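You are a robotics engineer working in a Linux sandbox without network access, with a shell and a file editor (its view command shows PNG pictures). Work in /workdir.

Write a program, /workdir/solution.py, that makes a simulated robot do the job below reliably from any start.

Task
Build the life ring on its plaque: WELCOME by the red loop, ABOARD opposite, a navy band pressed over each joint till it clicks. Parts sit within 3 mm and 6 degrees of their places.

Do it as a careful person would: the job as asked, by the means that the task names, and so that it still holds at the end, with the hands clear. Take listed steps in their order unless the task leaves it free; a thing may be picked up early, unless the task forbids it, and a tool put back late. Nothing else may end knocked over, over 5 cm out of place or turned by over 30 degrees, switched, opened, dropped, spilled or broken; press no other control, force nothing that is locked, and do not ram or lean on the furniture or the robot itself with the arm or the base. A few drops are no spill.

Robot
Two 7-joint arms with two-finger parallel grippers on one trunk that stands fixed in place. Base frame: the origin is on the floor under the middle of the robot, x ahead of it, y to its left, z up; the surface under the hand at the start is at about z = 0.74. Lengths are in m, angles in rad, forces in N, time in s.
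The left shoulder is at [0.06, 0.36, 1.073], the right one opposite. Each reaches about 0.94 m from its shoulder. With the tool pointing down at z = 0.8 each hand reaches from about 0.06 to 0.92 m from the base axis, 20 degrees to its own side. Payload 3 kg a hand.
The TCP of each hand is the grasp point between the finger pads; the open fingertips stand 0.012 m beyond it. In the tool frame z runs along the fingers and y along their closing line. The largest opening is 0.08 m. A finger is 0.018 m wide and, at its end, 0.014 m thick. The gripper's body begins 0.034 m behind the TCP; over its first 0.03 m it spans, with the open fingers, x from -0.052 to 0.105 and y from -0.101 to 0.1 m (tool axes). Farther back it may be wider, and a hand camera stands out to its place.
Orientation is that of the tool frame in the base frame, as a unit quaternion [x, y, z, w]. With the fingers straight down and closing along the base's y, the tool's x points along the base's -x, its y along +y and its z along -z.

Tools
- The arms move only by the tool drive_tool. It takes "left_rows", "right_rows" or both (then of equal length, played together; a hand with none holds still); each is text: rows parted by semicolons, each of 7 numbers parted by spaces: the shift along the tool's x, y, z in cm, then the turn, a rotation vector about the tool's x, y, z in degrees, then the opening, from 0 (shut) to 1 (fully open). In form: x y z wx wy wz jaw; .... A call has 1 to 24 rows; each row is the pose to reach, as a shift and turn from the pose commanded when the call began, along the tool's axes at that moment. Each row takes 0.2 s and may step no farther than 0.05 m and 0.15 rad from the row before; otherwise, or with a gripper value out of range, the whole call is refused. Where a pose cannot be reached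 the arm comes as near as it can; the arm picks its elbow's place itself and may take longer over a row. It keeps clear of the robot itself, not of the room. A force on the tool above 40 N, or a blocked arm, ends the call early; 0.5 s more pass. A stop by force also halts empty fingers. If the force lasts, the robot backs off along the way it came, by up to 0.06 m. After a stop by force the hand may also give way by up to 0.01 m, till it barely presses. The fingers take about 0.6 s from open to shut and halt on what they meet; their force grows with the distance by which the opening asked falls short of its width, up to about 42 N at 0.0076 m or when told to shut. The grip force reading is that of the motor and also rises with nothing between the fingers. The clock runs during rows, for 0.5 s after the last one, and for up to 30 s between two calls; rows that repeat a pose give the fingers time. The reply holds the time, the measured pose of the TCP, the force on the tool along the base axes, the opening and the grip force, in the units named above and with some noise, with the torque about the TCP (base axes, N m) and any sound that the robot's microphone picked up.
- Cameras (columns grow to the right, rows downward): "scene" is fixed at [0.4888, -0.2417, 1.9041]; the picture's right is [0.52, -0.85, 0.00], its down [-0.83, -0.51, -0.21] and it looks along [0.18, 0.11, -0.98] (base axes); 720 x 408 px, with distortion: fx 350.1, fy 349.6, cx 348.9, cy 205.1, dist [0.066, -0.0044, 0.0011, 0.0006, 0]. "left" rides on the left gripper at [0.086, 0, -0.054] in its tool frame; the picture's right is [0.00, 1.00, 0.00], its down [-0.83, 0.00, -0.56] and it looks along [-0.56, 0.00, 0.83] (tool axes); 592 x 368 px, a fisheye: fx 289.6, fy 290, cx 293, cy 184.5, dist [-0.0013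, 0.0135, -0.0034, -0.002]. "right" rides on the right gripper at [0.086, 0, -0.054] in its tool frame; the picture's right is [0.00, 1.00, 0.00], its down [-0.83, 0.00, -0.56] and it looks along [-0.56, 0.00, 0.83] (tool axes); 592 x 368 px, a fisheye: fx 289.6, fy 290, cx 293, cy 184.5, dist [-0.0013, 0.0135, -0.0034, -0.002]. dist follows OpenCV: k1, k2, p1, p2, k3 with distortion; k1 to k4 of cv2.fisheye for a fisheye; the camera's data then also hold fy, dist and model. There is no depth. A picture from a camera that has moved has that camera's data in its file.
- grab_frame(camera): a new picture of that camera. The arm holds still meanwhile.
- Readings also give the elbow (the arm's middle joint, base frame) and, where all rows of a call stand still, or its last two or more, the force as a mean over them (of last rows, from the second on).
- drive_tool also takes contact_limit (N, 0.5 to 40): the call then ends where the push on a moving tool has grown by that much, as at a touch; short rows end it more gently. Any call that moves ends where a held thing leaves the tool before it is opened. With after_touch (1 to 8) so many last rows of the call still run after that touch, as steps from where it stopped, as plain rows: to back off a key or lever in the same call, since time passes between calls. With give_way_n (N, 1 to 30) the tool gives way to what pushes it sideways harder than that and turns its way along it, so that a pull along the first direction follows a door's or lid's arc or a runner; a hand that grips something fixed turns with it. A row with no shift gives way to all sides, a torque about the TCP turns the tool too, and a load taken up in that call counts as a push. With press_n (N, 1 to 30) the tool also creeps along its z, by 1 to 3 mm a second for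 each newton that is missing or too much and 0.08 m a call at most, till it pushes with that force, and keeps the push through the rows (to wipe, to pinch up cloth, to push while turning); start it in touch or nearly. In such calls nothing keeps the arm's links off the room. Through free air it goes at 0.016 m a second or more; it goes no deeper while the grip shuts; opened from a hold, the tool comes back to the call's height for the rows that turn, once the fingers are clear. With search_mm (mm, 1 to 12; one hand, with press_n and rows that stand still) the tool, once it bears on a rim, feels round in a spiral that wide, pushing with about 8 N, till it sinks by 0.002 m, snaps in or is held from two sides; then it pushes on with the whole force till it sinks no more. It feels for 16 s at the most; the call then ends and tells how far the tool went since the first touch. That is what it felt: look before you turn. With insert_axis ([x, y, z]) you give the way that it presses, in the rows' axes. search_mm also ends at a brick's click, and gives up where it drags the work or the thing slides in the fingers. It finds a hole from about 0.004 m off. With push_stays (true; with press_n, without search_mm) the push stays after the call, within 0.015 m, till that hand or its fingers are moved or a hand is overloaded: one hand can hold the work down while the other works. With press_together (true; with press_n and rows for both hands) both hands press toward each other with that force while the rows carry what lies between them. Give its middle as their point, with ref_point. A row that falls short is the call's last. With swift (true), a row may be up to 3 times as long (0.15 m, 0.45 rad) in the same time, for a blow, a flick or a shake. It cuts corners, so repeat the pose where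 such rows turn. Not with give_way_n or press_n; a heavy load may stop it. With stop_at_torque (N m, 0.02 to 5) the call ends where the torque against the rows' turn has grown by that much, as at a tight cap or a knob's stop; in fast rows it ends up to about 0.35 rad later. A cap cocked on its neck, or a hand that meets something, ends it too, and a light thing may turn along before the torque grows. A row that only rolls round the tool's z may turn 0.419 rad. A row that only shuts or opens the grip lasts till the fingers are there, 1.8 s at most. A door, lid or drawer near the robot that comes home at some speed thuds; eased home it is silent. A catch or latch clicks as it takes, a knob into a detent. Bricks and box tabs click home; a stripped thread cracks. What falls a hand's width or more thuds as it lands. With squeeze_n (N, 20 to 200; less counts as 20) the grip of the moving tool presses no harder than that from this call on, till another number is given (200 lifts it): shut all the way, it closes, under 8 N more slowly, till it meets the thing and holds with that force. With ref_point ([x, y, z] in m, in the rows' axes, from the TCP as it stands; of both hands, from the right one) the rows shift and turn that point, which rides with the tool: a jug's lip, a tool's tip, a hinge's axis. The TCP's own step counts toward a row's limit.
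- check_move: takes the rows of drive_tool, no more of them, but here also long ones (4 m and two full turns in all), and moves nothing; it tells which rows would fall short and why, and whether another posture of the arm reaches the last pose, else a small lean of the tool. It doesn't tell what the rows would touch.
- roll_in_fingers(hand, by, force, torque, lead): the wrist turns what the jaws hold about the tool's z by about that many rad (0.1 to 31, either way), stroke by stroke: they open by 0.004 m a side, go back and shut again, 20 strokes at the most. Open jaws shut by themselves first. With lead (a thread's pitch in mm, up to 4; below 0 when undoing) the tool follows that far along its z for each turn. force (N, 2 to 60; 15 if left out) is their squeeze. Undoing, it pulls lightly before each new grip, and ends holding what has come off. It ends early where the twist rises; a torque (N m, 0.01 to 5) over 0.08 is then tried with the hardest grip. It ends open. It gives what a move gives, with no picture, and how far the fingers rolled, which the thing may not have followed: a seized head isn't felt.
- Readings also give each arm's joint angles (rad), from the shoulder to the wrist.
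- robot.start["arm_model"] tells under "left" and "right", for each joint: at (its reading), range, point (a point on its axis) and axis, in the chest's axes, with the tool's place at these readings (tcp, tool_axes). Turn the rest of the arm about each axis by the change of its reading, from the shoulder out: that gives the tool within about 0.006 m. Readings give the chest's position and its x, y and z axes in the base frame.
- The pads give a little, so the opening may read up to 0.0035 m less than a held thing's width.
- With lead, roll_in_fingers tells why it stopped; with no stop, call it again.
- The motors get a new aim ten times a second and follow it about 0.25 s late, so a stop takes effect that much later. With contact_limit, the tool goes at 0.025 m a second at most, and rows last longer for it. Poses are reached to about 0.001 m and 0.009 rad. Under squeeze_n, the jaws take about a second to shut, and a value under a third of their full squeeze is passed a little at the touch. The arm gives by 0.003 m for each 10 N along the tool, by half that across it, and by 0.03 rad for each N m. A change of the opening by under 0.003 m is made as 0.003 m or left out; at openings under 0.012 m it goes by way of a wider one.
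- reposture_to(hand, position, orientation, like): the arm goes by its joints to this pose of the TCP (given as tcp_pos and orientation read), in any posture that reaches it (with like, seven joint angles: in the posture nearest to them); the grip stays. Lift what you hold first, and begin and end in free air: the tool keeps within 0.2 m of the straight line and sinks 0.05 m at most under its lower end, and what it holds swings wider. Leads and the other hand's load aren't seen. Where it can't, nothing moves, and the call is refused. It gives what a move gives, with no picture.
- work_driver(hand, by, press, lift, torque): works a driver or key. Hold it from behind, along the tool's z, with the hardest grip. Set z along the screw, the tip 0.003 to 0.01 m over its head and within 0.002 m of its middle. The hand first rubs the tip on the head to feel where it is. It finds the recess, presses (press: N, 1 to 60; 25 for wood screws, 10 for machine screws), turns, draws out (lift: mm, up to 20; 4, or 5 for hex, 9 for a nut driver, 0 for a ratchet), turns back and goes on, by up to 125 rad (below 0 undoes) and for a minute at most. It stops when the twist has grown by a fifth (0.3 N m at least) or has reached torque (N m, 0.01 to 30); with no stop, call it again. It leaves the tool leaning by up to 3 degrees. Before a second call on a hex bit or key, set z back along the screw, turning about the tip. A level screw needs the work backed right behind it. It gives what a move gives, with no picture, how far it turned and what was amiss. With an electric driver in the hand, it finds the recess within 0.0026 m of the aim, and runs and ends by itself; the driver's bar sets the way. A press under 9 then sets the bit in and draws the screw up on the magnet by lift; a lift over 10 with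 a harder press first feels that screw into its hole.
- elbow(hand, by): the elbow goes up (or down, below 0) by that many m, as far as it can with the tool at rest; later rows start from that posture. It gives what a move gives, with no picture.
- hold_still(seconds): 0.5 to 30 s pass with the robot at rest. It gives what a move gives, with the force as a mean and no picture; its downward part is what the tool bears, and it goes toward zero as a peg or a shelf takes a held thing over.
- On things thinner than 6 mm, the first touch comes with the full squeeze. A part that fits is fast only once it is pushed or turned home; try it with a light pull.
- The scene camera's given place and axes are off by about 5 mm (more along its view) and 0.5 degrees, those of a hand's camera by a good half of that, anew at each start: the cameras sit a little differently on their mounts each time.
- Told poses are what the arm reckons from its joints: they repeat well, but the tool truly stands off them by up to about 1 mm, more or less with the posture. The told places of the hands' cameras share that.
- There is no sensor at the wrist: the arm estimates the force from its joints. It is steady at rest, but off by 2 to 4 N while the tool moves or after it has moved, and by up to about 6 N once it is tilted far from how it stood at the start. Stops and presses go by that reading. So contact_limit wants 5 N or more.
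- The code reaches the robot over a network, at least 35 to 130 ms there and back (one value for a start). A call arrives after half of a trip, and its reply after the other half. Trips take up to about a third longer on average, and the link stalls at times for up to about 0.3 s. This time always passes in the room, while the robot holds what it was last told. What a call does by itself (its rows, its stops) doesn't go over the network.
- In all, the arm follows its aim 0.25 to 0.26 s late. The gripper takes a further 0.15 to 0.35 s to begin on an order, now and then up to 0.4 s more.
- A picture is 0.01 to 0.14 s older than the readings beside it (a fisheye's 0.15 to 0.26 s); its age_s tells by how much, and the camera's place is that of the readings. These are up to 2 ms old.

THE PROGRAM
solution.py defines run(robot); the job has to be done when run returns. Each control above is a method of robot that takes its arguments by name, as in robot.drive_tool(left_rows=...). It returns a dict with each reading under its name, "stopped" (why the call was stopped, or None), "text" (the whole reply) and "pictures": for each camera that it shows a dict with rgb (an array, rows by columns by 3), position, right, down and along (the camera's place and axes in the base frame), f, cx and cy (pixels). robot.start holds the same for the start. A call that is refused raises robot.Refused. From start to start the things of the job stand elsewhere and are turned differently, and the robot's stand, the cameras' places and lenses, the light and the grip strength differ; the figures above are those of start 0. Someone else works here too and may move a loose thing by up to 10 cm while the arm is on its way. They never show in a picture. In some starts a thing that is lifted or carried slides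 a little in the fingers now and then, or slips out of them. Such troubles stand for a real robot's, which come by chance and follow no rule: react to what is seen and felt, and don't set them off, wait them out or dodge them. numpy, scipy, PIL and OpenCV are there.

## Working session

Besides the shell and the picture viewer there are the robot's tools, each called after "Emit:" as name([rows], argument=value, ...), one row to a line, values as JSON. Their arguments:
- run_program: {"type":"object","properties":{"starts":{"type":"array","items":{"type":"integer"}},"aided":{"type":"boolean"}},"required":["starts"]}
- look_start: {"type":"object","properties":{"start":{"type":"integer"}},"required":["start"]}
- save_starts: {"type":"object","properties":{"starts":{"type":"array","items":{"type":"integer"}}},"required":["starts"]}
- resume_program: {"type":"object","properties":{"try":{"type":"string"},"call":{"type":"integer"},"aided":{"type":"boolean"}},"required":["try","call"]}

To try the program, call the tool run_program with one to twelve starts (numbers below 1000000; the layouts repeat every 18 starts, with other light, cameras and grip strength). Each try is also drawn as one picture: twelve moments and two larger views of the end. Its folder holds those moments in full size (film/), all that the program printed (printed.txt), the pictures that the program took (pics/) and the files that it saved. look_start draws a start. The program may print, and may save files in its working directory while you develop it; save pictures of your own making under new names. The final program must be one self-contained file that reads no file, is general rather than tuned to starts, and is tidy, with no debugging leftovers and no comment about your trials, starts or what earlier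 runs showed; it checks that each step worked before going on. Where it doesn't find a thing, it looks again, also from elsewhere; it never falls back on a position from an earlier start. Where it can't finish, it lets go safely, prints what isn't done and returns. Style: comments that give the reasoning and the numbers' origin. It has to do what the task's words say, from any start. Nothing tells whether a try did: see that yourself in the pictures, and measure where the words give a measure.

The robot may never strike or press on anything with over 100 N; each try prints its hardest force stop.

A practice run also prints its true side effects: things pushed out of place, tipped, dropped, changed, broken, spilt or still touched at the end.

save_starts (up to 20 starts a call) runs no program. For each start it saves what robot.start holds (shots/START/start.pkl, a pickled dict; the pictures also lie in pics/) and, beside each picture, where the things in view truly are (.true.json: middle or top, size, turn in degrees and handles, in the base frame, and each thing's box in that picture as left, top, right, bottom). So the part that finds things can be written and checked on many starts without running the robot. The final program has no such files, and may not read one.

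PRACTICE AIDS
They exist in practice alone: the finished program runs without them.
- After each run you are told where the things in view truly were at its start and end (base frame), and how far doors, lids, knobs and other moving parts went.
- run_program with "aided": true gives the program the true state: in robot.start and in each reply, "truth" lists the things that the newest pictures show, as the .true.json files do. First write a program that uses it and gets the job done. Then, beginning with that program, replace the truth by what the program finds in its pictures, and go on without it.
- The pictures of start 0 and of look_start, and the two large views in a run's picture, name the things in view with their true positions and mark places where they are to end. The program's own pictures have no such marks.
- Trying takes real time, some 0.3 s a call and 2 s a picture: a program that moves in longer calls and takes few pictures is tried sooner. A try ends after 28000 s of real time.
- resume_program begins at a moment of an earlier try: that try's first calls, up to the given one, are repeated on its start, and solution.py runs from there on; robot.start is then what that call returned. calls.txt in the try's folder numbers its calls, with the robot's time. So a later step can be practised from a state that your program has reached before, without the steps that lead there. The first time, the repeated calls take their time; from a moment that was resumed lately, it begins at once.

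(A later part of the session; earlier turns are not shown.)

```bash
cd /workdir; cat dev/p6_plan.py
```

```text
# --------------------------------------------------------------------------------------
# Planning
# --------------------------------------------------------------------------------------

Slot = collections.namedtuple("Slot", "name shape degrees")
Grasp = collections.namedtuple("Grasp", "cost pose shut opening true")

# The order is the leaflet's; the angles count from the red loop.
BAND_SLOTS = [Slot("band", BAND, degrees) for degrees in (45, 135, 225, 315)]
SLOTS = [Slot("WELCOME quarter", QUARTER, 0), Slot("ABOARD quarter", QUARTER, 180),
         Slot("plain quarter", QUARTER, 90), Slot("plain quarter", QUARTER, 270), *BAND_SLOTS]

PINCH_DEPTH = 9 * MM        # the pads pinch 3 mm short of their ends, 12 mm past the TCP
PINCH_HEIGHT = 10 * MM      # the parts' sides are upright for their lowest 11 mm only
HOVER = 0.07                # from this far back the camera has the part in mid picture
NUDGE = 0.03                # a push this long makes room for an open finger
APART = 0.13                # this far back from their meeting, the hands can swing past each other
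CARRY = 0.045               # a part's foot over the plaque's face: 13 mm over a seated band
LIFT = shift(z=CARRY)
PARKED = np.array([0.42, 0.33, 1.03])      # of the left hand: back and high, by its shoulder
MARGIN = 2.5 * MM           # what the hand keeps from things; they are measured to 1 mm


def make_grasp(base, width, cost=0.0, pitch=0, roll=0, twist=0, offset=0):
    """pose: the open hand in the thing's frame; shut: the same once the jaws have centred and
    squared the thing; true: good for fitting. Angles are in degrees, the offset is in mm.
    The cost grows as the hand departs from upright and square; a pitch over 0 raises the camera,
    so it costs less. The jaws open 8 mm a side wider than the thing looks from that angle."""
    cost += max(pitch / 15, -pitch / 9) + abs(roll) / 4 + abs(twist) / 7 + abs(offset) / 5
    askew = turn(z=twist * DEG) @ turn(y=pitch * DEG) @ turn(x=roll * DEG)
    opening = width + (16 + 0.5 * abs(roll) + 0.7 * abs(twist) + 2 * abs(offset)) * MM
    return Grasp(cost, base @ askew @ shift(0, offset * MM, -PINCH_DEPTH),
                 base @ turn(y=pitch * DEG) @ shift(z=-PINCH_DEPTH),
                 min(opening, FULL_OPENING), cost < 2)


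def crosswise(height):
    return [tool_at((0, 0, height), yaw * DEG) for yaw in (-90, 90)]


def quarter_grasps():
    """Far away the hand has to lean outward: a place near the end and a twist let it do so
    by pitch, which keeps both fingers low. An offset lets a jaw draw the part off the wall.
    From below, only the ends are taken, to leave room for the other hand."""
    asides = (0, 0), (0, -13), (0, 13), (-14, 0), (14, 0), (-28, 0), (28, 0)
    for angle, (twist, offset), higher in itertools.product(
            (0, -8, 8, -18, 18, -28, 28, -37, 37), asides, (0, 1.5, 4)):
        bow = 0.006 * twist ** 2 * MM      # twisted jaws meet the arc's inner side first
        bases = crosswise(PINCH_HEIGHT + higher * MM)
        if abs(angle) > 25:
            bases += [turn(x=np.pi) @ base for base in crosswise((higher - 8) * MM)]
        for base, pitch, roll in itertools.product(
                on_arc(angle) @ shift(-bow) @ bases, range(-24, 49, 12), range(-18, 19, 9)):
            if abs(roll) <= 9 * higher:      # else the lower finger is in the ground
                yield make_grasp(base, QUARTER.width, 0.5 * higher + abs(angle) / 10,
                                 pitch, roll, twist, offset)


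def band_grasps():
    """Across its legs, or from edge to edge of its crown or of one leg; and that from any
    side, since it may have tipped over."""
    for higher, aside, pitch, roll in itertools.product(
            (0, 1.5, 4), (0, -5, 5, -9, 9), range(-170, 181, 10), (0, -9, 9)):
        for base in shift(y=aside * MM) @ crosswise(PINCH_HEIGHT + higher * MM):
            yield make_grasp(base, BAND.width, 0.3 * higher + abs(aside) / 4, pitch, roll)
    spots = [(shift(z=24 * MM), 2)] + [(shift(x * MM, 0, PINCH_HEIGHT) @ turn(x=tip), cost)
                                       for x in (-24, 24) for tip, cost in ((0, 6), (np.pi, 20))]
    for (spot, cost), yaw, pitch, twist in itertools.product(
            spots, (0, np.pi), range(-20, 51, 10), (0, -20, 20)):
        yield make_grasp(spot @ tool_at((0, 0, 0), yaw), 26 * MM, cost, pitch, 0, twist)


@functools.cache
def grasps_of(shape):
    """Ways to take a part, best first."""
    grasps = quarter_grasps() if shape is QUARTER else band_grasps()
    return sorted(grasps, key=lambda grasp: grasp.cost)


def hand_corners(opening):
    return np.concatenate([corners(box) for box in hand_boxes(opening)])


def ways_down(shape, hand):
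    """How a part can be set on level ground with the hand in this pose to it: pairs of its
    pose when let go and at rest. Both fingers are kept equally low, so a part that is askew in
    them settles when let go. A band rights itself from up to 34 degrees; 15 are used."""
    ways, body = [], hand_corners(FULL_OPENING)[16:]
    for tip in (0, -90, 90, 180) if shape is BAND else (0, 180):
        at_rest = turn(x=tip * DEG)
        closing = (at_rest @ hand)[:3, 1]
        level = unit(closing * (1, 1, 0))
        for slant in (0, -8, 8, -15, 15):
            let_go = turn(*level * slant * DEG) @ turn(*swing(closing, level)) @ at_rest
            poses = [shift(z=-apply(pose, shape.cloud)[:, 2].min()) @ pose
                     for pose in (let_go, at_rest)]
            if apply(poses[0] @ hand, body)[:, 2].min() > 6 * MM:
                ways.append(poses)
                break
    return ways


def uprightness(pose):
    """1 for a part that stands, 0 for one on its side, -1 for one on its back."""
    return round(pose[2, 2])


def best_rest(shape, grasp):
    """The greatest uprightness in which a part taken so can be set down."""
    return max((uprightness(at_rest) for _, at_rest in ways_down(shape, grasp.shut)), default=-2)


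def spots_behind(part, heading):
    """Poses of the upright hand from which to push a part along the heading's x axis.
    The shut fingertips fit in a circle of 17 mm radius; they start 4 mm off."""
    ahead, aside, above = apply(inv(heading), part.cloud).T
    for tips, line in itertools.product((6, 15), (0, -10, 10, -20, 20)):
        off_line = abs(aside - line * MM)
        met = ahead[(off_line < 9 * MM) & (above > (tips + 2) * MM)]
        start = ahead[off_line < 0.02].min(initial=0) - 0.021
        if len(met) and met.min() - start < 0.03:
            yield heading @ tool_at((start, line * MM, (tips + 12) * MM))


def spots_on(part):
    """Poses of the upright hand from which to drag a quarter by its top, as off the wall. Only
    a press on its inner side keeps it from rolling. Leaning fingertips reach 15 mm down."""
    if part.shape is QUARTER:
        for inward, angle in itertools.product((14, 10, 6), (0, -15, 15)):
            top = np.array([-inward * MM, 0, 0 if part.upturned else QUARTER_HEIGHT])
            yield tool_at(apply(part.pose @ on_arc(angle), top) + 0.019 * UP)


class Room:
    """What is known to stand where, and which moves keep clear of it."""

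    def __init__(self, arms):
        self.arms = arms
        self.table = 0.74       # as stated; measured once the plaque has been found
        self.wall, self.leaflet, self.near_corner = shift(y=9), shift(x=9), None      # not yet seen
        self.boards, self.plaque, self.loose, self.filled = [], None, [], []
        self.tried = []         # where a hand has reached for something since a part was fitted

    @property
    def open_slots(self):
        return [slot for slot in SLOTS if slot not in self.filled]

    @property
    def seated(self):
        return [Thing(slot.name, slot.shape, self.seats(slot)[0]) for slot in self.filled]

    def slots_for(self, name):
        return [slot for slot in self.open_slots if slot.name == name]

    def seats(self, slot, plaque=None):
        """Where a part has to end; a band fits either way round."""
        seat = (self.plaque.pose if plaque is None else plaque) @ along_ring(slot.degrees)
        return [seat, seat @ turn(z=np.pi)] if slot.shape is BAND else [seat]

    def seat_under(self, part, slots):
        """The slot and seat number into which a part has fallen, or None. A band may lie
        up to half its length along the ring."""
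        leeway = 0.005, 0.012, 0.004, 0.2, 0.2, 0.25
        for slot in slots:
            for number, seat in enumerate(self.seats(slot)):
                if np.all(abs(offset_of(inv(seat) @ part.pose)) < leeway):
                    return slot, number
        return None

    def parts(self, but=None):
        return [part for part in self.loose + self.seated if part is not but]

    def on_table(self, points, margin):
        """Whether points lie that far within the table's edges and not behind the leaflet."""
        points = np.insert(points[..., :2], 2, self.table, axis=-1)
        back, aside, _ = np.moveaxis(apply(inv(self.leaflet), points), -1, 0)
        return (np.all(points[..., :2] > self.near_corner + margin, axis=-1)
                & (apply(inv(self.wall), points)[..., 1] < -margin)
                & ((back < -0.012) | (abs(aside) > LEAFLET_WIDTH / 2 + 0.012)))

    def sunken(self, part):
        """Whether a part lies deeper in the plaque or the table than the 0.01 m that it can be
        off from afar. Such a fit is false: the plaque's rim can pass for a quarter's edge."""
        x, y, z = apply(inv(self.plaque.pose), part.cloud).T
        ground = np.where(np.hypot(x, y) < PLAQUE_RADIUS - 0.01, 0, -PLAQUE_THICKNESS)
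        return np.any(z < ground - 0.01)

    def cloud(self, but=None, plaque=True):
        """Points on all that stands on the table. The leaflet and the boards are found
        to about 0.01 m only, and are made that much larger."""
        half = LEAFLET_WIDTH / 2 + 0.01
        sheet = np.mgrid[0:1, -half:half:56j, 0:LEAFLET_HEIGHT:38j].reshape(3, -1).T
        x, y = BOARD_DEPTH / 2 + 0.005, BOARD_WIDTH / 2 + 0.005
        board = np.mgrid[-x:x:30j, -y:y:38j, 0:1].reshape(3, -1).T + UP * BOARD_THICKNESS
        things = [part for part in self.loose if part is not but]
        if plaque and self.plaque:
            things += [self.plaque, *self.seated]
        return np.concatenate([apply(self.leaflet @ shift(-0.01) @ turn(y=LEAFLET_LEAN), sheet),
                               *(apply(pose, board) for pose in self.boards),
                               *(thing.cloud for thing in things)])

    def clearance(self, tools, opening, cloud, load=None):
        """The least gap between the hand (with its load) and the room, at each of these poses."""
        boxes, points, gaps = hand_boxes(opening), hand_corners(opening), []
        if load:
            points = np.r_[points, load.cloud]
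        for tool in tools:
            outline = apply(tool, points)
            low, high = outline.min(axis=0), outline.max(axis=0)
            least = min(low[2] - self.table, -apply(inv(self.wall), outline)[:, 1].max())
            near = np.all((cloud > low - 0.03) & (cloud < high + 0.03), axis=1)
            if near.any():
                local = apply(inv(tool), cloud[near])
                outside = np.maximum(boxes[..., 0] - local[:, None], local[:, None] - boxes[..., 1])
                least = min(least, norm(np.maximum(outside, 0), axis=2).min())
                if load:
                    least = min(least, cKDTree(load.cloud).query(local)[0].min())
            gaps.append(least)
        return np.array(gaps)

    def links_clear(self, arm, joints, slack=0.0):
        """Whether the links keep off the wall, the other hand where it parks, and the leaflet."""
        _, balls = arm.model.bodies(joints)
        clear = apply(inv(self.wall), balls)[..., 1] < -0.065 + slack
        clear &= norm(balls - PARKED * (1, -arm.model.outward, 1) - 0.1 * UP, axis=2) > 0.16 - slack
        sheet = apply(inv(self.leaflet @ turn(y=LEAFLET_LEAN) @ shift(z=LEAFLET_HEIGHT / 2)), balls)
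        outside = np.maximum(abs(sheet) - (0, LEAFLET_WIDTH / 2, LEAFLET_HEIGHT / 2), 0)
        return np.all(clear & (norm(outside, axis=2) > 0.08 - slack), axis=1)

    def postures(self, arm, groups, slacks=(0.0,)):
        """For each group of poses that are to be driven between: the joints at its first pose,
        with the elbow leaning so that all of them are in reach (NaN if they are not).
        A slack is how much of the joints' margins may be used up."""
        groups = np.array(groups)
        result = np.full((len(groups), 7), np.nan)
        for slack, swivel in itertools.product(slacks, (-0.1, -0.35, -0.6, 0.15)):
            wanting = np.flatnonzero(np.isnan(result[:, 0]))
            if len(wanting):
                joints, good = arm.model.solve(groups[wanting].reshape(-1, 4, 4), swivel, slack)
                good = (good & self.links_clear(arm, joints)).reshape(len(wanting), -1).all(axis=1)
                joints = joints.reshape(len(wanting), -1, 7)
                good &= np.ptp(joints, axis=1).max(axis=1) < 0.9      # no flip on the way
                result[wanting[good]] = joints[good, 0]
        return result

    def route(self, arm, goal, joints):
        """Stops (pose, joints) between which the arm can swing by its joints to the goal.
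        Detours draw both ends toward a free place in front of the shoulder."""
        hub = np.array([0.55, 0.2 * arm.model.outward, self.table + 0.15])
        cloud = self.cloud()

        def drawn_in(pose, share):
            return shift(*np.maximum(hub - pose[:3, 3], (-1, -1, 0)) * share) @ pose

        def free(first, last):
            count = int(abs(last - first).max() / 0.05) + 4
            way = np.linspace(first, last, count)
            gaps = self.clearance(arm.model.bodies(way)[0], arm.width, cloud, arm.load)
            # 12 mm on the way, for the model's error, or as much as the ends allow.
            needed = min(12 * MM, gaps[0] - 3 * MM, gaps[-1] - 3 * MM)
            return gaps.min() > needed and self.links_clear(arm, way[2:], slack=0.015).all()

        for shares in sorted(itertools.product((0, 0.25, 0.55, 1), repeat=2), key=sum):
            poses = [drawn_in(end, share) for end, share in zip((arm.pose, goal), shares) if share]
            stops = [(pose, self.postures(arm, [[pose]])[0]) for pose in poses] + [(goal, joints)]
            way = [arm.joints] + [posture for _, posture in stops]
            if np.isfinite(way).all() and all(map(free, way, way[1:])):
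                return stops
        raise Setback(f"the {arm.side} arm has no free way")

    def workable(self, arm, pose, grasps, cloud, then=LIFT, margin=MARGIN):
        """Yields the grasps, in their order, with which the arm can take a thing in that
        pose and then shift it so, each with the joints for hovering over it."""
        grasps = [grasp for grasp in grasps if pose[2] @ grasp.pose[:, 2] < -np.cos(55 * DEG)]
        for batch in (grasps[i:i + 100] for i in range(0, len(grasps), 100)):
            tools = pose @ np.array([grasp.pose for grasp in batch])
            way = [tools @ shift(z=-HOVER), tools @ shift(z=-0.02), tools, then @ tools]
            groups = np.stack(way, axis=1)
            for grasp, group, joints in zip(batch, groups, self.postures(arm, groups)):
                gaps = (self.clearance([tool], grasp.opening, cloud)[0] for tool in group[2::-1])
                if np.isfinite(joints[0]) and all(room > margin for room in gaps):
                    yield grasp, joints

    def untried(self, thing, grasps):
        """Those of the grasps that have not come to nothing twice already."""
        tools = thing.pose @ np.reshape([grasp.pose for grasp in grasps], (-1, 4, 4))
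        tries = np.zeros(len(grasps))
        for tool in self.tried:
            tries += np.all(abs(tools - tool) < (0.17, 0.17, 0.17, 0.008), axis=(1, 2))
        return list(itertools.compress(grasps, tries < 2))

    def seat_for(self, arm, part, slots, grasp):
        """The slot nearest to the part that the arm can fill with this grasp:
        (slot, number of its seat), or None. The seat that twists the wrist least is taken."""
        cloud = self.cloud(but=part, plaque=False)
        for slot in sorted(slots, key=lambda slot: gap(self.seats(slot)[0], part.pose)[0]):
            twists = {number: abs(joints[6] - arm.model.limits[6].mean())
                      for number, seat in enumerate(self.seats(slot))
                      for _, joints in self.workable(arm, seat, [grasp], cloud)}
            if twists:
                return slot, min(twists, key=twists.get)
        return None

    def direct_grasp(self, arm, part, slots):
        """The best grasp that serves both for taking the part and for fitting it, or None."""
        grasps = self.untried(part, [grasp for grasp in grasps_of(part.shape) if grasp.true])
        return next((grasp for grasp, _ in self.workable(arm, part.pose, grasps, self.cloud())
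                     if self.seat_for(arm, part, slots, grasp)), None)

    def fetching_grasp(self, arm, part, righting=False):
        """The best grasp for taking the part and setting it down upright (from its back, on its
        side); failing that, and unless righting is a must, any grasp. None if there is none."""
        grasps, makeshift = self.untried(part, grasps_of(part.shape)), None
        wanted = min(uprightness(part.pose) + 1, 1)
        for grasp, _ in self.workable(arm, part.pose, grasps, self.cloud()):
            if part.name == UPTURNED or best_rest(part.shape, grasp) >= wanted:
                return grasp
            makeshift = makeshift or grasp
        return None if righting else makeshift

    def way_out(self, arm, part):
        """How shut fingers can move a part that they cannot get around into more room, or None:
        (where they come down, the joints for hovering there, the move, whether on its top)."""
        points, cloud = part.cloud, self.cloud(but=part)
        foot = np.r_[points.mean(axis=0)[:2], points[:, 2].min()]
        around = cKDTree(cloud[cloud[:, 2] > foot[2] + 4 * MM, :2])

        def roominess(heading):
            way = points + np.linspace(0.2, 1, 5)[:, None, None] * NUDGE * heading[:3, 0]
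            gaps = np.minimum(around.query(way[..., :2])[0], -apply(inv(self.wall), way)[..., 1])
            return np.sqrt(np.clip(gaps, 0, 0.04)).mean() + self.on_table(way, 0).all()

        headings = [frame(foot, (0, 0, yaw * DEG)) for yaw in range(0, 360, 15)]
        for heading in sorted(headings, key=roominess, reverse=True)[:16]:      # not into a corner
            push = shift(*heading[:3, 0] * (NUDGE + 0.012))
            for on_top, spots in ((False, spots_behind(part, heading)), (True, spots_on(part))):
                poses = [spot @ turn(z=yaw * DEG) @ turn(y=pitch * DEG)
                         for spot, pitch in itertools.product(spots, (0, 15, 30, 54))
                         for yaw in (0, 180, 90, -90)]
                touches = [Grasp(0, inv(part.pose) @ pose, None, 0, False) for pose in poses]
                touches = self.untried(part, touches)
                for touch, joints in self.workable(arm, part.pose, touches, self.cloud(), push):
                    tool = part.pose @ touch.pose
                    if self.clearance(between(tool, push @ tool, 8), 0, cloud).min() > MARGIN:
                        return touch, joints, push, on_top
        return None

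    def resting_place(self, arm, slots):
        """Where to set the held part down so that it can be taken anew for fitting:
        (the hand's pose, joints above that, the part as it will rest)."""
        load, hand, cloud = arm.load, inv(arm.load.pose), self.cloud()
        around, side = cKDTree(cloud[:, :2]), arm.model.outward
        spots = [frame((x, y * side, self.table), (0, 0, yaw * DEG))      # well within reach
                 for x in (0.55, 0.5, 0.46, 0.42) for y in (0.26, 0.33, 0.18, 0.1)
                 for yaw in range(0, 360, 30)]

        def next_grasp(part):
            if uprightness(part.pose) == 1:
                return self.direct_grasp(arm, part, slots)
            return self.fetching_grasp(arm, part, righting=True)

        makeshift = None
        for let_go, at_rest in ways_down(load.shape, hand):
            clouds = [apply(spot @ at_rest, load.shape.cloud) for spot in spots]
            free = [spot for spot, points in zip(spots, clouds) if self.on_table(points, 0.04).all()
                    and around.query(points[:, :2])[0].min() > 0.035]      # room for a finger
            free.sort(key=lambda spot: np.dot((8, 1), gap(spot @ let_go @ hand, arm.pose)))
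            for spot in free:
                tool, part = spot @ let_go @ hand, load.at(spot @ at_rest)
                group = [shift(z=CARRY) @ tool, tool @ shift(z=-HOVER), shift(z=0.01) @ tool]
                joints = self.postures(arm, [group])[0]
                if (np.isfinite(joints[0])
                        and self.clearance(group, FULL_OPENING, cloud).min() > MARGIN):
                    if not slots or next_grasp(part):
                        return tool, joints, part
                    makeshift = makeshift or (tool, joints, part)
        if not makeshift:
            raise Setback(f"there is no place to set the {load.name} down")
        return makeshift

    def meeting(self, giver, taker):
        """How a quarter held from below can change hands, the hands level and facing each
        other in front of the robot: (its pose, the taker's grasp, each arm's joints APART)."""
        hand = inv(giver.load.pose)
        bases = on_arc(-8 * np.sign(hand[1, 3])) @ crosswise(PINCH_HEIGHT)
        options = []
        for x, yaw, spin, base in itertools.product(
                (0.55, 0.47), (0, -20, 20), range(0, 360, 45), bases):
            pose = (frame((x, 0, self.table + 0.2), (0, 0, yaw * DEG))
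                    @ turn(x=giver.model.outward * np.pi / 2) @ turn(z=spin * DEG))
            options.append((pose, make_grasp(base, QUARTER.width)))
        joints, spare = [], np.inf
        for arm, tools in ((giver, [pose @ hand for pose, _ in options]),
                           (taker, [pose @ grasp.pose for pose, grasp in options])):
            joints.append(self.postures(arm, [[tool @ shift(z=-APART), tool] for tool in tools]))
            to_limits = abs(joints[-1][..., None] - arm.model.limits)
            spare = np.minimum(spare, to_limits.min(axis=(1, 2)))
        if np.isnan(spare).all():
            raise Setback("the hands cannot meet")
        best = np.nanargmax(spare)
        return *options[best], joints[0][best], joints[1][best]

    def plaque_can_slide(self, goal):
        """Whether the plaque can slide to that pose without coming within 6 mm of anything."""
        around = cKDTree(self.cloud(plaque=False)[:, :2])
        rim = PLAQUE.cloud[norm(PLAQUE.cloud[:, :2], axis=1) > 0.12]
        way = [apply(pose, rim)[:, :2] for pose in between(self.plaque.pose, goal, 8)]
        gaps = [around.query(points)[0].min() for points in way]
        return min(gaps) >= min(6 * MM, gaps[0] - MM) and self.on_table(way[-1], 0).all()

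    def handy_plaque_pose(self):
        """The nearest pose of the plaque in which either hand can fill each open slot from
        straight above, with its elbow well bent (it feels forces poorly when stretched)."""
        steps = sorted(0.02 * np.mgrid[-13:6, -7:8].reshape(2, -1).T, key=norm)[1:]
        goals = filter(self.plaque_can_slide, (shift(*step) @ self.plaque.pose for step in steps))
        cloud, most, best = self.cloud(plaque=False), -1, None
        for goal in itertools.chain([self.plaque.pose], goals):
            reach = EASY_REACH + (0.01 if best is None else 0)      # no slide for a trifle
            served = 0
            for arm, slot in itertools.product(self.arms, self.open_slots):
                seat = self.seats(slot, goal)[0]
                if norm((seat[:3, 3] - arm.model.shoulder)[:2]) < reach:
                    grasps = grasps_of(slot.shape)[:2]
                    tools = [seat @ grasp.pose for grasp in grasps]
                    served += self.clearance(tools, grasps[0].opening, cloud).max() > 2 * MARGIN
            if served > most:
                most, best = served, goal
            if served == 2 * len(self.open_slots):
                break
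        return best

    def plaque_hold(self, goal):
        """An arm and a grasp for sliding the plaque: on the loop's block, across two free pegs
        or on a seated quarter. None if there is no such hold within reach. At the block the
        fingers stand just outside the rim and 7 mm over the table."""
        covered = [slot.degrees for slot in self.filled if slot.shape is QUARTER]
        holds = [(tool_at((0.139, 0, -4 * MM), np.pi), 34 * MM)]      # the camera faces the anchor
        holds += [(along_ring(degrees) @ base, QUARTER.width)
                  for degrees in covered if degrees for base in crosswise(PINCH_HEIGHT)]
        for degrees, spread in zip(range(0, 360, 90), np.array(PEG_SPREAD) * DEG):
            width = 2 * (RING_RADIUS * np.sin(spread) + PEG_RADIUS)
            if degrees not in covered and width < FULL_OPENING - 3 * MARGIN:
                middle = (RING_RADIUS * np.cos(spread), 0, 7.5 * MM)
                holds += [(turn(z=degrees * DEG) @ tool_at(middle, yaw), width)
                          for yaw in (0, np.pi)]
        grasps = [make_grasp(*hold, pitch=pitch) for pitch in (0, 10) for hold in holds]
        return self.best_hold(grasps, goal)

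    def best_hold(self, grasps, goal):
        """Of these grasps in the plaque's frame, the one best for taking it to that pose, and
        its arm; or None. A hold beside the line of the push would twist in the jaws."""
        start, grasps, options = self.plaque.pose, self.untried(self.plaque, grasps), []
        heading = unit((inv(start) @ goal)[:3, 3].round(6))
        for arm in self.arms:
            for grasp, _ in self.workable(arm, start, grasps, self.cloud(), goal @ inv(start)):
                way = [pose @ grasp.pose for pose in between(start, goal, 5)]
                if self.clearance(way, grasp.opening, self.cloud(plaque=False)).min() > MARGIN:
                    reach = max(norm(tool[:3, 3] - arm.model.shoulder) for tool in way)
                    lever = abs(np.cross(heading, grasp.pose[:3, 3])[2])
                    options.append((grasp.cost + 10 * reach + 20 * lever, arm, grasp))
        return min(options, key=lambda option: option[0])[1:] if options else None
```

```bash
cd /workdir; cat dev/p7_job.py
```

```text
# --------------------------------------------------------------------------------------
# The job
# --------------------------------------------------------------------------------------

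TOUCH = 7           # N; the force estimate wanders by up to 4 N in motion
SEATING_FORCE = 10  # N; a quarter slides onto its pegs freely
CLICK_FORCE = 30    # N; push fits want up to 24 N, and the estimate may be 6 N off
TOLERANCE = 3 * MM, 6 * DEG      # the task's
TRUE_ENOUGH = 2 * MM      # the tolerance, less twice what the cameras may be off
MAX_SETBACKS = 15   # over any one part

# A picture that shows nothing useful can also make a fit's arithmetic fail.
TROUBLES = Setback, ValueError, IndexError, cv2.error


class Job:
    def __init__(self, robot):
        readings = dict(robot.start)
        self.arms = [Arm(robot, side, readings) for side in ("left", "right")]
        self.room = Room(self.arms)
        self.home = None        # where the plaque stood before the robot first slid it
        self.surveys = 0        # made so far

    # ---- moving ----

    def travel(self, arm, goal, joints=None):
        if joints is None:
            joints = self.room.postures(arm, [[goal]])[0]
        for pose, posture in self.room.route(arm, goal, joints):
            if not arm.swing_to(pose, posture):
                raise Setback(f"the {arm.side} arm was stopped on its way")

    def park(self, arm):
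        """Out of the other arm's way; from there the camera sees its half of the table."""
        goal = tool_at(PARKED * (1, arm.model.outward, 1))
        if gap(arm.pose, goal)[0] > 0.01:
            self.travel(arm, goal)

    def make_way_for(self, arm):
        for other in self.arms:
            if other is not arm:
                self.park(other)

    @staticmethod
    def feel_to(arm, goal):
        """Slides until something is touched; tells whether the goal was reached. A first
        stop can come from the force estimate alone, so it is tried once more from there."""
        for _ in range(2):
            if arm.slide(goal, contact_limit=TOUCH) or gap(arm.pose, goal)[0] < 1.5 * MM:
                return True
        return False

    # ---- looking ----

    def look_at(self, arm, place, yaw=0.0, pitch=0.0, distance=0.11):
        """A picture with that place in its middle, from as near that as the arm can come."""
        self.make_way_for(arm)
        away = unit((place - arm.model.shoulder) * (1, 1, 0))
        aim = tool_at(place, np.arctan2(away[1], away[0]) + yaw * arm.model.outward)
        poses = [shift(*back * (0.4 * UP - away)) @ aim @ turn(y=pitch) @ shift(z=-distance)
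                 for back in np.arange(0, 0.25, 0.03)]
        gaps = self.room.clearance(poses, arm.width, self.room.cloud())
        for pose, joints, room in zip(poses, self.room.postures(arm, [[p] for p in poses]), gaps):
            if np.isfinite(joints[0]) and room > 0.025:
                self.travel(arm, pose, joints)
                arm.wait()
                return [arm.look()]
        return []

    def overlook(self):
        """Pictures of the whole table from the height at which the hands start. Each survey
        stands and turns a little differently, so that a finger never hides the same spot."""
        back, twist = 0.04 * (self.surveys % 3), 0.25 * (0, 1, -1, 2)[self.surveys % 4]
        self.surveys += 1
        views = []
        for arm in sorted(self.arms, key=lambda arm: -arm.pose[0, 3]):
            self.make_way_for(arm)
            side = arm.model.outward
            for x, y, yaw in ((0.60, 0.10, -0.3), (0.70, 0.24, 0.9), (0.70, 0.34, -0.4)):
                self.travel(arm, tool_at((x - back, y * side, 1.0), (yaw + twist) * side))
                arm.wait()
                views.append(arm.look())
            self.park(arm)
            arm.wait()
            views.append(arm.look())
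        return views

    def calibrate(self, arm):
        """Corrects the camera's mount: the plaque has to be in one place from all sides.
        Turns about the tool show the error across it, pitches the error along it."""
        plaque = self.room.plaque
        views = [view for yaw, pitch in ((1.3, 0), (0, 0.45), (-1.3, -0.25), (-2.8, 0))
                 for view in self.look_at(arm, plaque.place, yaw, pitch)]
        plaque, score = fit(plaque, views, self.room.seated, FLAT, (14, 12, 9, 6, 4, 3, 2), True)
        if score < FOUND:
            arm.mount = np.eye(4)
            raise Setback("the plaque is not where it was seen")
        arm.calibrated = True
        self.room.plaque, self.room.table = plaque, plaque.place[2] - PLAQUE_THICKNESS
        return views

    def survey(self):
        room, views = self.room, self.overlook()
        room.wall, room.leaflet = find_wall(views, room.table), find_leaflet(views, room.table)
        room.near_corner = find_table_edges(views, room.table)
        room.boards, room.loose = find_boards(views, room.table), []
        plaque, score = find_plaque(views, room.table, room.filled)
        if score < FOUND:
            raise Setback("the plaque was not found")
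        room.plaque = plaque
        for arm in self.arms:
            if not arm.calibrated:
                views += self.calibrate(arm)
        for shape, find in ((QUARTER, find_quarters), (BAND, find_bands)):
            wanted = [slot.name for slot in room.open_slots if slot.shape is shape]
            parts, total = self.find_parts(shape, find, views), len(room.loose) + len(wanted)
            while len(room.loose) < total and (part := next(parts, None)):
                listed = sum(other.name == part.name for other in room.loose)
                if part.name == UPTURNED or listed < wanted.count(part.name):
                    room.loose.append(part)
        # The wall is assumed nearer than it is; a part that lies against it shows by how much.
        beyond = [apply(inv(room.wall), part.cloud)[:, 1].max() for part in room.loose]
        room.wall = room.wall @ shift(y=np.clip(max(beyond, default=0) - MARGIN, 0, 0.012))

    def find_parts(self, shape, find, views):
        """Yields loose parts of one shape, the clearest first. Those that have fallen into a
        slot or onto something come later, and what is doubtful gets a closer look last."""
        room, doubtful = self.room, []

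        def search(height, around=np.inf):
            area = room.on_table(GRID, 0.01) & (norm(GRID - room.plaque.place[:2], axis=2) < around)
            return find(views, room.table + height, area, room.parts())

        def searches():
            yield search(0)
            near = nearest_views(views, room.plaque.place)
            yield [self.sight_seat(slot, near) for slot in room.open_slots if slot.shape is shape]
            # On the pegs, on the ring, against the rim; then on another loose part.
            yield from (search(height, 0.2) for height in (0.02, 0.04, 0))
            yield search(0.025)

        def is_new(part):
            return room.on_table(part.place, 0) and not any(map(part.overlaps, room.parts()))

        def ranked(fits):
            return (result for result in sorted(fits, key=lambda result: -result[1])
                    if result[1] > FAINT and is_new(result[0]))

        def named(part, pictures):
            return part if shape is BAND else Thing(read_quarter(part, pictures), shape, part.pose)

        for fits in searches():
            doubtful += [result for result in fits if result[1] <= SURE]
            yield from (named(part, views) for part, score in ranked(fits)
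                        if score > SURE and not room.sunken(part))
        for part, _ in itertools.islice(ranked(doubtful), 5):
            arm = min(self.arms, key=lambda arm: norm(arm.model.shoulder - part.place))
            close = self.look_at(arm, part.place) + self.look_at(arm, part.place, -1.4) or views
            level = part.at(frame(part.place, (0, 0, yaw_of(part.pose))))
            guesses = [part, level, part.at(part.pose @ UPSIDE_DOWN)]
            part, score = refit(guesses, close, room.parts(), [LOOSE])
            if score > FOUND and is_new(part) and not room.sunken(part):
                yield named(part, close)

    def sight(self, thing, views, hiding=()):
        """Measures a thing anew near where it was."""
        if not views:
            raise Setback(f"no camera can come near the {thing.name}")
        others = [*self.room.parts(but=thing), *hiding]
        measured, score = refit([thing], views, others, [FLAT if thing.shape is PLAQUE else LOOSE])
        if score < FOUND:
            raise Setback(f"the {thing.name} is not where it was seen")
        thing.pose = measured.pose

    def sight_load(self, arm, view):
        """Measures how the part sits in the fingers, and returns it in the base frame.
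        It may have slid along its own arc or down, or swung about the line between the pads."""
        load, pinch = arm.load, shift(z=PINCH_DEPTH)
        if not arm.holding:
            raise Setback(f"the {load.name} has left the fingers")
        swings = [pinch @ turn(y=angle * DEG) @ inv(pinch) for angle in (0, -20, 20)]
        slides = np.eye(4), shift(z=-7 * MM), on_arc(-7), on_arc(7)
        guesses = [load.at(arm.pose @ swung @ load.pose @ slid)
                   for swung, slid in itertools.product(swings, slides)]
        others = self.room.seated if load.shape is BAND else ()
        held, score = refit(guesses, [view], others, [HELD, LOOSE])
        if score < FOUND:
            raise Setback(f"the {held.name} has shifted in the fingers")
        arm.load = held.at(inv(arm.pose) @ held.pose)
        return held

    def sight_seat(self, slot, views):
        """The part in that slot as these pictures show it, and its score."""
        seat = self.room.seats(slot)[0]
        others = [part for part in self.room.parts() if gap(part.pose, seat)[0] > 0.01]
        return fit(Thing(slot.name, slot.shape, seat), views, others, SEATED, (7, 5, 3, 2))

    def check_seats(self, slots, views):
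        """Measures these parts against the plaque, and returns how each stands off its seat.
        The slot of one that is gone (the bare place scores up to 0.4) or astray is reopened."""
        room, errors = self.room, {}
        self.sight(room.plaque, views)
        for slot in slots:
            part, score = self.sight_seat(slot, views)
            seat = room.seats(slot)[0]
            astray = np.any(np.greater(gap(part.pose, seat), TOLERANCE))
            if score < 0.5 or (astray and score > FOUND):
                room.filled.remove(slot)
                raise Setback(f"the {slot.name} does not sit in its place")
            errors[slot] = offset_of(inv(seat) @ part.pose)[:2]
        return errors

    def inspect(self):
        """Checks all that has been fitted, from three sides."""
        place = self.room.plaque.place
        arm = min(self.arms, key=lambda arm: norm(arm.pose[:3, 3] - place))
        arm.set_jaw(FULL_OPENING)
        views = [view for yaw in (1.2, -0.5, -2.2)
                 for view in self.look_at(arm, place, yaw, distance=0.15)]      # the whole ring
        return self.check_seats(list(self.room.filled), views)

    # ---- handling ----

    def take_hold(self, arm, thing, grasp, then=LIFT):
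        """Measures the thing from above and again from close by, then shuts the jaws on it.
        Returns False if those closer looks call for another grasp."""
        room = self.room

        def posture():
            ways = room.workable(arm, thing.pose, [grasp], room.cloud(), then, MARGIN / 3)
            return next(ways, (None, None))[1]

        room.tried.append(thing.pose @ grasp.pose)
        self.make_way_for(arm)
        arm.set_jaw(grasp.opening)
        self.travel(arm, thing.pose @ grasp.pose @ shift(z=-HOVER), posture())
        arm.wait()
        views = [arm.look()]
        self.sight(thing, views)
        if thing.shape is QUARTER and read_quarter(thing, views) != thing.name:
            raise Setback(f"from close by, this is not the {thing.name}")
        if posture() is None:
            return False
        arrived = self.feel_to(arm, thing.pose @ grasp.pose @ shift(z=-HOVER / 2))
        if thing.shape is not PLAQUE or not room.filled:      # from so low the ring hides its face
            self.sight(thing, [arm.look()])
        if not (arrived and self.feel_to(arm, thing.pose @ grasp.pose)):
            raise Setback(f"the hand met something on its way to the {thing.name}")
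        height = arm.pose[2, 3]
        arm.set_jaw(0)
        # Jaws that shut on a rounded top ride up it; a sound grip moves the hand by 1 mm at most.
        if not arm.holding or arm.pose[2, 3] > height + 3 * MM:
            raise Setback(f"the fingers missed the {thing.name}")
        return True

    def lift(self, arm):
        lowest = apply(arm.pose, arm.load.cloud)[:, 2].min()
        arm.rise(max(self.room.plaque.place[2] + CARRY - lowest, 0.03))
        self.sight_load(arm, arm.look())

    @staticmethod
    def let_go(arm):
        arm.set_jaw(min(arm.width + 0.014, FULL_OPENING))      # within the 16 mm kept free for it
        arm.load = None
        arm.slide(arm.pose @ shift(z=-HOVER))

    def turn_over(self, giver):
        """Passes a quarter held from below to the other hand, which takes it from its top."""
        taker = next(arm for arm in self.arms if arm is not giver)
        pose, grasp, giver_joints, taker_joints = self.room.meeting(giver, taker)
        part, giving = giver.load.at(pose), pose @ inv(giver.load.pose)
        apart = {taker: pose @ grasp.pose @ shift(z=-APART), giver: giving @ shift(z=-APART)}
        self.travel(giver, apart[giver], giver_joints)
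        self.travel(taker, apart[taker], taker_joints)
        try:
            taker.set_jaw(grasp.opening)
            taker.slide(pose @ grasp.pose @ shift(z=-HOVER))
            giver.slide(giving)
            views = [taker.look()]
            self.sight(part, views)
            if self.feel_to(taker, part.pose @ grasp.pose):
                taker.set_jaw(0)
            if not taker.holding:
                raise Setback("the quarter did not change hands")
            taker.load = Thing(read_quarter(part, views), QUARTER, inv(grasp.shut))
            self.let_go(giver)
        finally:
            for arm, tool in apart.items():
                arm.slide(tool)
        self.sight_load(taker, taker.look())
        self.set_down(taker, self.room.slots_for(taker.load.name))

    def set_down(self, arm, slots=()):
        self.make_way_for(arm)
        tool, joints, part = self.room.resting_place(arm, slots)
        self.travel(arm, shift(z=CARRY) @ tool, joints)
        arm.slide(tool, contact_limit=TOUCH)
        self.let_go(arm)
        self.room.loose.append(part)

    def nudge(self, arm, part, touch, joints, push, on_top):
        """Comes down beside a part and pushes it along, or on its top and drags it."""
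        self.room.tried.append(part.pose @ touch.pose)
        self.make_way_for(arm)
        arm.set_jaw(touch.opening)
        self.travel(arm, part.pose @ touch.pose @ shift(z=-HOVER), joints)
        arm.wait()
        self.sight(part, [arm.look()])
        if not self.feel_to(arm, part.pose @ touch.pose):
            raise Setback(f"the hand met something on its way to the {part.name}")
        if on_top:
            arm.rise(-0.012, contact_limit=TOUCH)
            down = -UP @ arm.pose[:3, :3]
            arm.slide(push @ arm.pose, speed=0.025, press_n=TOUCH, insert_axis=down.tolist())
            arm.rise(0.012)
        else:
            arm.slide(push @ arm.pose, contact_limit=2 * TOUCH)
        arm.slide(shift(*-6 * MM * unit(push[:3, 3])) @ arm.pose @ shift(z=-HOVER))

    def slide_plaque(self, goal):
        """Slides the plaque toward a pose; returns False if it offers no hold for that.
        Round pegs roll between the pads by up to a degree a centimetre and would drop out
        after 0.1 m, so one hold serves for 0.06 m at most."""
        plaque = self.room.plaque
        goal = between(plaque.pose, goal, int(gap(plaque.pose, goal)[0] / 0.061) + 2)[1]
        if not (hold := self.room.plaque_hold(goal)):
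            return False
        (arm, grasp), move = hold, goal @ inv(plaque.pose)
        if self.take_hold(arm, plaque, grasp, move):
            self.home = plaque.place if self.home is None else self.home
            in_hand = inv(arm.pose) @ plaque.pose
            arm.slide(move @ arm.pose, speed=0.04)
            plaque.pose = frame((arm.pose @ in_hand)[:3, 3], rotvec_of(goal))
            self.let_go(arm)
            self.sight(plaque, [arm.look()])
        return True

    def sight_over_plaque(self, arm):
        """Part and plaque are measured in one picture, so the errors of camera and arm cancel."""
        view = arm.look()
        self.sight(self.room.plaque, [view], [self.sight_load(arm, view)])

    def lower_into(self, arm, slot, number):
        """Brings the held part down to its seat. The pegs allow 0.8 mm, so it is measured
        once more from 5 mm over them, and again each time that it lands on top of them."""
        room = self.room

        def over_seat(height):
            return room.seats(slot)[number] @ shift(z=height) @ inv(arm.load.pose)

        def posture():
            way = [over_seat(CARRY), over_seat(0), over_seat(0) @ shift(z=-HOVER)]
            joints = room.postures(arm, [way], (0, 0.1))[0]      # the margins are for corrections
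            gaps = room.clearance(way, arm.width, room.cloud(plaque=False))
            if np.isnan(joints[0]) or gaps.min() < MM:
                raise Setback(f"the {slot.name} cannot be fitted as it sits in the fingers")
            return joints

        self.travel(arm, over_seat(CARRY), posture())
        arm.wait()
        self.sight_over_plaque(arm)
        posture()
        arm.slide(over_seat(0.035))        # lined up while still over its neighbours
        for attempt in range(4):
            arm.slide(over_seat(PEG_HEIGHT + 5 * MM), contact_limit=TOUCH)
            self.sight_over_plaque(arm)
            posture()
            arm.slide(over_seat(PEG_HEIGHT + 3 * MM), contact_limit=TOUCH)
            if not arm.slide(over_seat(0), contact_limit=TOUCH) and attempt >= 2 and arm.holding:
                arm.push(SEATING_FORCE, search_mm=3)        # sight alone has failed twice
            # On top of the pegs it stops 12 mm short; with a finger on the loop's block, up to 6.
            if arm.clicked or (arm.holding and (arm.pose - over_seat(0))[2, 3] < 6.5 * MM):
                return
        raise Setback(f"the {slot.name} does not go down into its place")

    def press_with_fingertips(self, arm, slot):
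        """For a band that slid up between the pads: shut fingers push on its crown."""
        seat = self.room.seats(slot)[0]
        arm.set_jaw(0)
        arm.slide(tool_at(seat[:3, 3] + 0.06 * UP, yaw_of(arm.pose)))
        arm.rise(-0.018, contact_limit=TOUCH)        # tips 12 mm long, crown 32 mm high
        arm.push(CLICK_FORCE)
        arm.rise(0.045)
        arm.set_jaw(FULL_OPENING)

    def press_home(self, arm, slot):
        arm.push(CLICK_FORCE if slot.shape is BAND else SEATING_FORCE)
        self.let_go(arm)
        if slot.shape is BAND and not arm.clicked:
            self.press_with_fingertips(arm, slot)

    def count_as_fitted(self, arm, slot):
        self.room.filled.append(slot)
        self.check_seats([slot], [arm.look()])
        self.room.tried = []

    def fit_part(self, arm, slot, number):
        self.lower_into(arm, slot, number)
        self.press_home(arm, slot)
        if slot.shape is BAND and not arm.clicked:
            raise Setback("the band did not click")
        self.count_as_fitted(arm, slot)

    def fit_in_place(self, arm, slot, number):
        """For a part that has fallen into its slot. A band may have clicked as the fingers shut
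        over it, and would bring the ring along if lifted. So it is only lined up and pressed;
        if it then stays silent, it was fast already."""
        self.sight_over_plaque(arm)
        arm.slide(self.room.seats(slot)[number] @ inv(arm.load.pose), contact_limit=TOUCH)
        self.press_home(arm, slot)
        self.count_as_fitted(arm, slot)

    def next_part(self):
        """Takes a part that is due and fits it; or, where no one grasp serves for both, sets it
        down in front of the robot for the next round. What has fallen on the plaque goes first."""
        room, due = self.room, self.room.open_slots[0].name
        fallen = [part for part in room.loose if part.name == UPTURNED
                  or norm((part.cloud - room.plaque.place)[:, :2], axis=1).min() < PLAQUE_RADIUS]
        parts = fallen or [part for part in room.loose if part.name == due]
        if not parts:
            raise Setback(f"no loose {due} was found")
        goal = room.plaque.pose if fallen else room.handy_plaque_pose()
        if goal is not room.plaque.pose and self.slide_plaque(goal):
            return
        slots = room.slots_for(due)
        pairs = sorted(itertools.product(self.arms, parts),
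                       key=lambda pair: norm(pair[1].place - pair[0].model.shoulder))
        plans = itertools.chain(
            ((arm, part, room.direct_grasp(arm, part, slots))
             for arm, part in pairs if part.name == due),
            ((arm, part, room.fetching_grasp(arm, part)) for arm, part in pairs))
        arm, part, grasp = next((plan for plan in plans if plan[2]), (None,) * 3)
        if not grasp:
            for arm, part in pairs:
                if way := room.way_out(arm, part):
                    self.nudge(arm, part, *way)
                    raise Setback(f"the {part.name} had to be moved clear")
            raise Setback(f"the {parts[0].name} lies where no hand can take it")
        if self.take_hold(arm, part, grasp):
            room.loose.remove(part)
            arm.load, arm.clicked = part.at(inv(grasp.shut)), False
            slots = slots if part.name == due else []
            if seat := room.seat_under(part, slots):
                self.fit_in_place(arm, *seat)
                return
            self.lift(arm)
            if part.name == UPTURNED:
                self.turn_over(arm)
            elif grasp.true and (seat := room.seat_for(arm, part, slots, grasp)):
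                self.fit_part(arm, *seat)
            else:
                self.set_down(arm, slots)

    # ---- the whole ----

    def fit_all(self, shape):
        for _ in range(30):      # a few slides of the plaque; four parts, each taken up a few times
            if all(slot.shape is not shape for slot in self.room.open_slots):
                return
            self.next_part()
        raise Setback("the parts keep being set down without being fitted")

    def put_plaque_back(self):
        """To within 0.02 m of where it stood, or as near as it can come without touching
        anything. It is not turned back, since a twist would force the ring out of true."""
        room = self.room
        for _ in range(5):      # slides of 0.06 m; it was brought in by 0.3 m at most
            steps = np.linspace((self.home - room.plaque.place) * (1, 1, 0), 0, 12)
            goals = (shift(*step) @ room.plaque.pose for step in steps if norm(step) > 0.02)
            goal = next(filter(room.plaque_can_slide, goals), None)
            if goal is None or not self.slide_plaque(goal):
                return

    def true_up(self):
        """A band rides on a quarter, which shifts in its play on the pegs whenever the ring is
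        touched. One that has come near the tolerance is drawn back: halfway only, since the
        quarter may carry a second band."""
        errors = self.inspect()
        for _ in range(3):
            slot = max(BAND_SLOTS, key=lambda slot: norm(errors[slot]))
            if norm(errors[slot]) < TRUE_ENOUGH:
                return
            band, plaque = along_ring(slot.degrees) @ shift(*errors[slot]), self.room.plaque
            grasps = [make_grasp(band @ base, BAND.width, pitch=pitch)
                      for pitch in (0, 10, 20) for base in crosswise(PINCH_HEIGHT)]
            if not (hold := self.room.best_hold(grasps, plaque.pose)):
                return
            arm, grasp = hold
            if self.take_hold(arm, plaque, grasp, np.eye(4)):
                arm.slide(plaque.pose @ band @ shift(*-errors[slot] / 2) @ inv(band) @ grasp.pose)
                self.let_go(arm)
            errors = self.inspect()

    def build(self):
        """Does what is still to do, from whatever state things are in."""
        room = self.room
        self.free_hands()
        self.survey()
        self.fit_all(QUARTER)
        if len(room.filled) == 4:      # the bands lock the quarters, so these are checked first
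            self.inspect()
        self.fit_all(BAND)
        self.true_up()
        if self.home is not None:
            self.put_plaque_back()
            self.true_up()

    def free_hands(self):
        """A held part is set down in a free place or, failing that, right where it is.
        A band in its seat is left there, as it may be fast."""
        carrying = self.room.table + 0.085      # plaque, CARRY and the TCP's height over a part
        for arm in self.arms:
            if arm.load and self.room.seat_under(arm.load.at(arm.pose @ arm.load.pose), BAND_SLOTS):
                arm.load = None
            with contextlib.suppress(*TROUBLES):
                if arm.load and arm.holding:
                    arm.rise(max(carrying - arm.pose[2, 3], 0))
                    self.set_down(arm)
            if arm.load and arm.holding:
                arm.rise(self.room.table - arm.pose[2, 3], contact_limit=TOUCH)
            if arm.holding or arm.pose[2, 3] < carrying:
                self.let_go(arm)
            arm.load = None
            arm.set_jaw(FULL_OPENING)

    def stand_clear(self):
        with contextlib.suppress(*TROUBLES):
            self.free_hands()
        for arm in sorted(self.arms, key=lambda arm: arm.pose[2, 3]):
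            with contextlib.suppress(*TROUBLES):
                self.park(arm)


def run(robot):
    """Looks again after each setback, until the ring is built or one part keeps failing."""
    job, trouble = Job(robot), None
    setbacks = collections.Counter()      # by how many parts had been fitted
    while max(setbacks.values(), default=0) < MAX_SETBACKS:
        try:
            job.build()
            trouble = None
            break
        except TROUBLES as setback:
            trouble = str(setback)
            setbacks[len(job.room.filled)] += 1
            print(f"Looking again: {trouble}.")
    job.stand_clear()
    if trouble is not None:
        missing = [f"{slot.name} at {slot.degrees} degrees" for slot in job.room.open_slots]
        print(f"Not done: {', '.join(missing) or 'putting the plaque back and the last check'}"
              f" ({trouble}).")
    elif sum(arm.clicks for arm in job.arms) < len(BAND_SLOTS):
        print("All parts were seen in their places, but not every band was heard to click.")
    else:
        print("The life ring is built: all parts were seen in their places, and the bands clicked.")
```

```bash
cd /workdir; cat tmp/v22.py; echo ----; cat tmp/v11.py; echo ----; cat dev/resume.py; echo ----; cat dev/ed.py; cat tmp/e.py | head -30; cat runs/042_start146/printed.txt; ls runs | tail -80 | tr '\n' ' '
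```

```text
exec(open('/workdir/tmp/v11.py').read())
r=pickle.load(open('/workdir/tmp/r146.pkl','rb'))[0]
def more():
    for higher, aside, pitch, roll, twist in itertools.product((0, 1.5, 4), (0, -5, 5, -9, 9,-13,13), range(-50, 51, 10), (0, -9, 9),(0,-14,14,-28,28)):
        for base in shift(y=aside * MM) @ crosswise(PINCH_HEIGHT + higher * MM):
            yield make_grasp(base, BAND.width, 0.3 * higher + abs(aside) / 4, pitch, roll,twist)._replace(true=(higher,aside,pitch,roll,twist))
G=sorted(more(),key=lambda g:g.cost)
for less in (0,0.003,0.005,0.01):
    LEAFLET_WIDTH=0.42-2*less
    job=room_of(r); self=job.room; self.filled=[s for s in SLOTS if s.degrees!=225]; arm=job.arms[1]; part=self.loose[0]
    g=self.fetching_grasp(arm,part); w=self.way_out(arm,part)
    print(less,'grasp',g and (round(g.cost,1),PP(part.pose@g.pose),np.round((part.pose@g.pose)[:3,2],2)),'way',w and (PP(part.pose@w[0].pose),np.round((part.pose@w[0].pose)[:3,2],2),np.round(w[2][:3,3],3),w[3]))
    for name,then in (('lift',LIFT),('out',shift(y=-0.03,z=0.02))):
        ok=[g for g,_ in self.workable(arm,part.pose,G,self.cloud(),then)]; print('   ',name,len(ok),[(round(g.cost,1),g.true) for g in ok[:5]])
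----
import sys; sys.argv[1:]=[]
exec(open('/workdir/tmp/v9.py').read())
def room_of(r):
    job=job_for('032_start82',[],SLOTS[:1]); room=job.room
    room.wall,room.leaflet,room.near_corner,room.boards=r['wall'],r['leaflet'],r['near'],r['boards']
    room.plaque=Thing('plaque',PLAQUE,r['plaque']); room.loose=[Thing(n,BAND if b else QUARTER,p) for n,b,p in r['loose']]
    return job
R=pickle.load(open('/workdir/tmp/r118.pkl','rb'))
----
def _resume(start, filled, stop_after=None):
    global _run
    old=_run; init=Job.__init__
    def i2(self,robot):
        init(self,robot); self.room.filled=[SLOTS[i] for i in filled]
    Job.__init__=i2
    if stop_after:
        fa=Job.next_part
        def np_(self):
            if len(self.room.filled)>=stop_after: raise KeyboardInterrupt
            fa(self)
        Job.next_part=np_
    def _run(robot):
        s0=_pickle.load(open('/workdir/runs/%s/log.pkl'%start,'rb'))[2]
        robot.start={**s0,**robot.start}
        try: old(robot)
        except KeyboardInterrupt: print('stopped')
----
import glob
def sub(f,a,b):
    f=glob.glob('/workdir/dev/'+f+'*.py')[0]; s=open(f).read(); assert s.count(a)==1,(f,s.count(a),a); open(f,'w').write(s.replace(a,b))
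def between(f,a,b,new):
    f=glob.glob('/workdir/dev/'+f+'*.py')[0]; s=open(f).read(); i=s.index(a); j=s.index(b,i) if b else len(s); open(f,'w').write(s[:i]+new+s[j:])
exec(open('/workdir/dev/ed.py').read())
sub('p6','''    def cloud(self, but=None, plaque=True):
''','''    def sunken(self, part):
        """Whether a part lies deeper in the plaque or the table than the 0.01 m that it can be
        off from afar. Such a fit is false: the plaque's rim can pass for a quarter's edge."""
        x, y, z = apply(inv(self.plaque.pose), part.cloud).T
        ground = np.where(np.hypot(x, y) < PLAQUE_RADIUS - 0.01, 0, -PLAQUE_THICKNESS)
        return np.any(z < ground - 0.01)

    def cloud(self, but=None, plaque=True):
''')
sub('p7','''            yield from (named(part, views) for part, score in ranked(fits) if score > SURE)
''','''            yield from (named(part, views) for part, score in ranked(fits)
                        if score > SURE and not room.sunken(part))
''')
sub('p7','''            if score > FOUND and is_new(part):
''','''            if score > FOUND and is_new(part) and not room.sunken(part):
''')
Looking again: something slipped from the left hand.
Looking again: something slipped from the left hand.
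Looking again: something slipped from the right hand.
Looking again: something slipped from the left hand.
Looking again: no loose band was found.
Looking again: no loose band was found.
Looking again: no loose band was found.
Looking again: no loose band was found.
Looking again: no loose band was found.
Looking again: no loose band was found.
Looking again: no loose band was found.
Looking again: no loose band was found.
Looking again: no loose band was found.
Looking again: no loose band was found.
Looking again: no loose band was found.
Looking again: no loose band was found.
Looking again: no loose band was found.
Looking again: no loose band was found.
Looking again: no loose band was found.
Not done: band at 225 degrees (no loose band was found).
031_start67 031_start72 032_start78 032_start79 032_start80 032_start81 032_start82 032_start83 032_start84 032_start85 032_start86 032_start87 032_start88 032_start89 033_start100 033_start101 033_start90 033_start91 033_start92 033_start93 033_start94 033_start95 033_start96 033_start97 033_start98 033_start99 034_start102 034_start103 034_start104 034_start105 034_start106 034_start107 035_start114 035_start115 035_start116 035_start117 035_start118 035_start119 035_start120 035_start121 035_start122 035_start123 035_start124 035_start125 036_start118 037_start118 038_start118 039_start118 040_start108 040_start109 040_start110 040_start111 040_start112 040_start113 040_start115 040_start118 041_start126 041_start127 041_start128 041_start129 041_start130 041_start131 041_start132 041_start133 041_start134 041_start135 041_start136 041_start137 042_start138 042_start139 042_start140 042_start141 042_start142 042_start143 042_start144 042_start145 042_start146 042_start147 042_start148 042_start149 
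```

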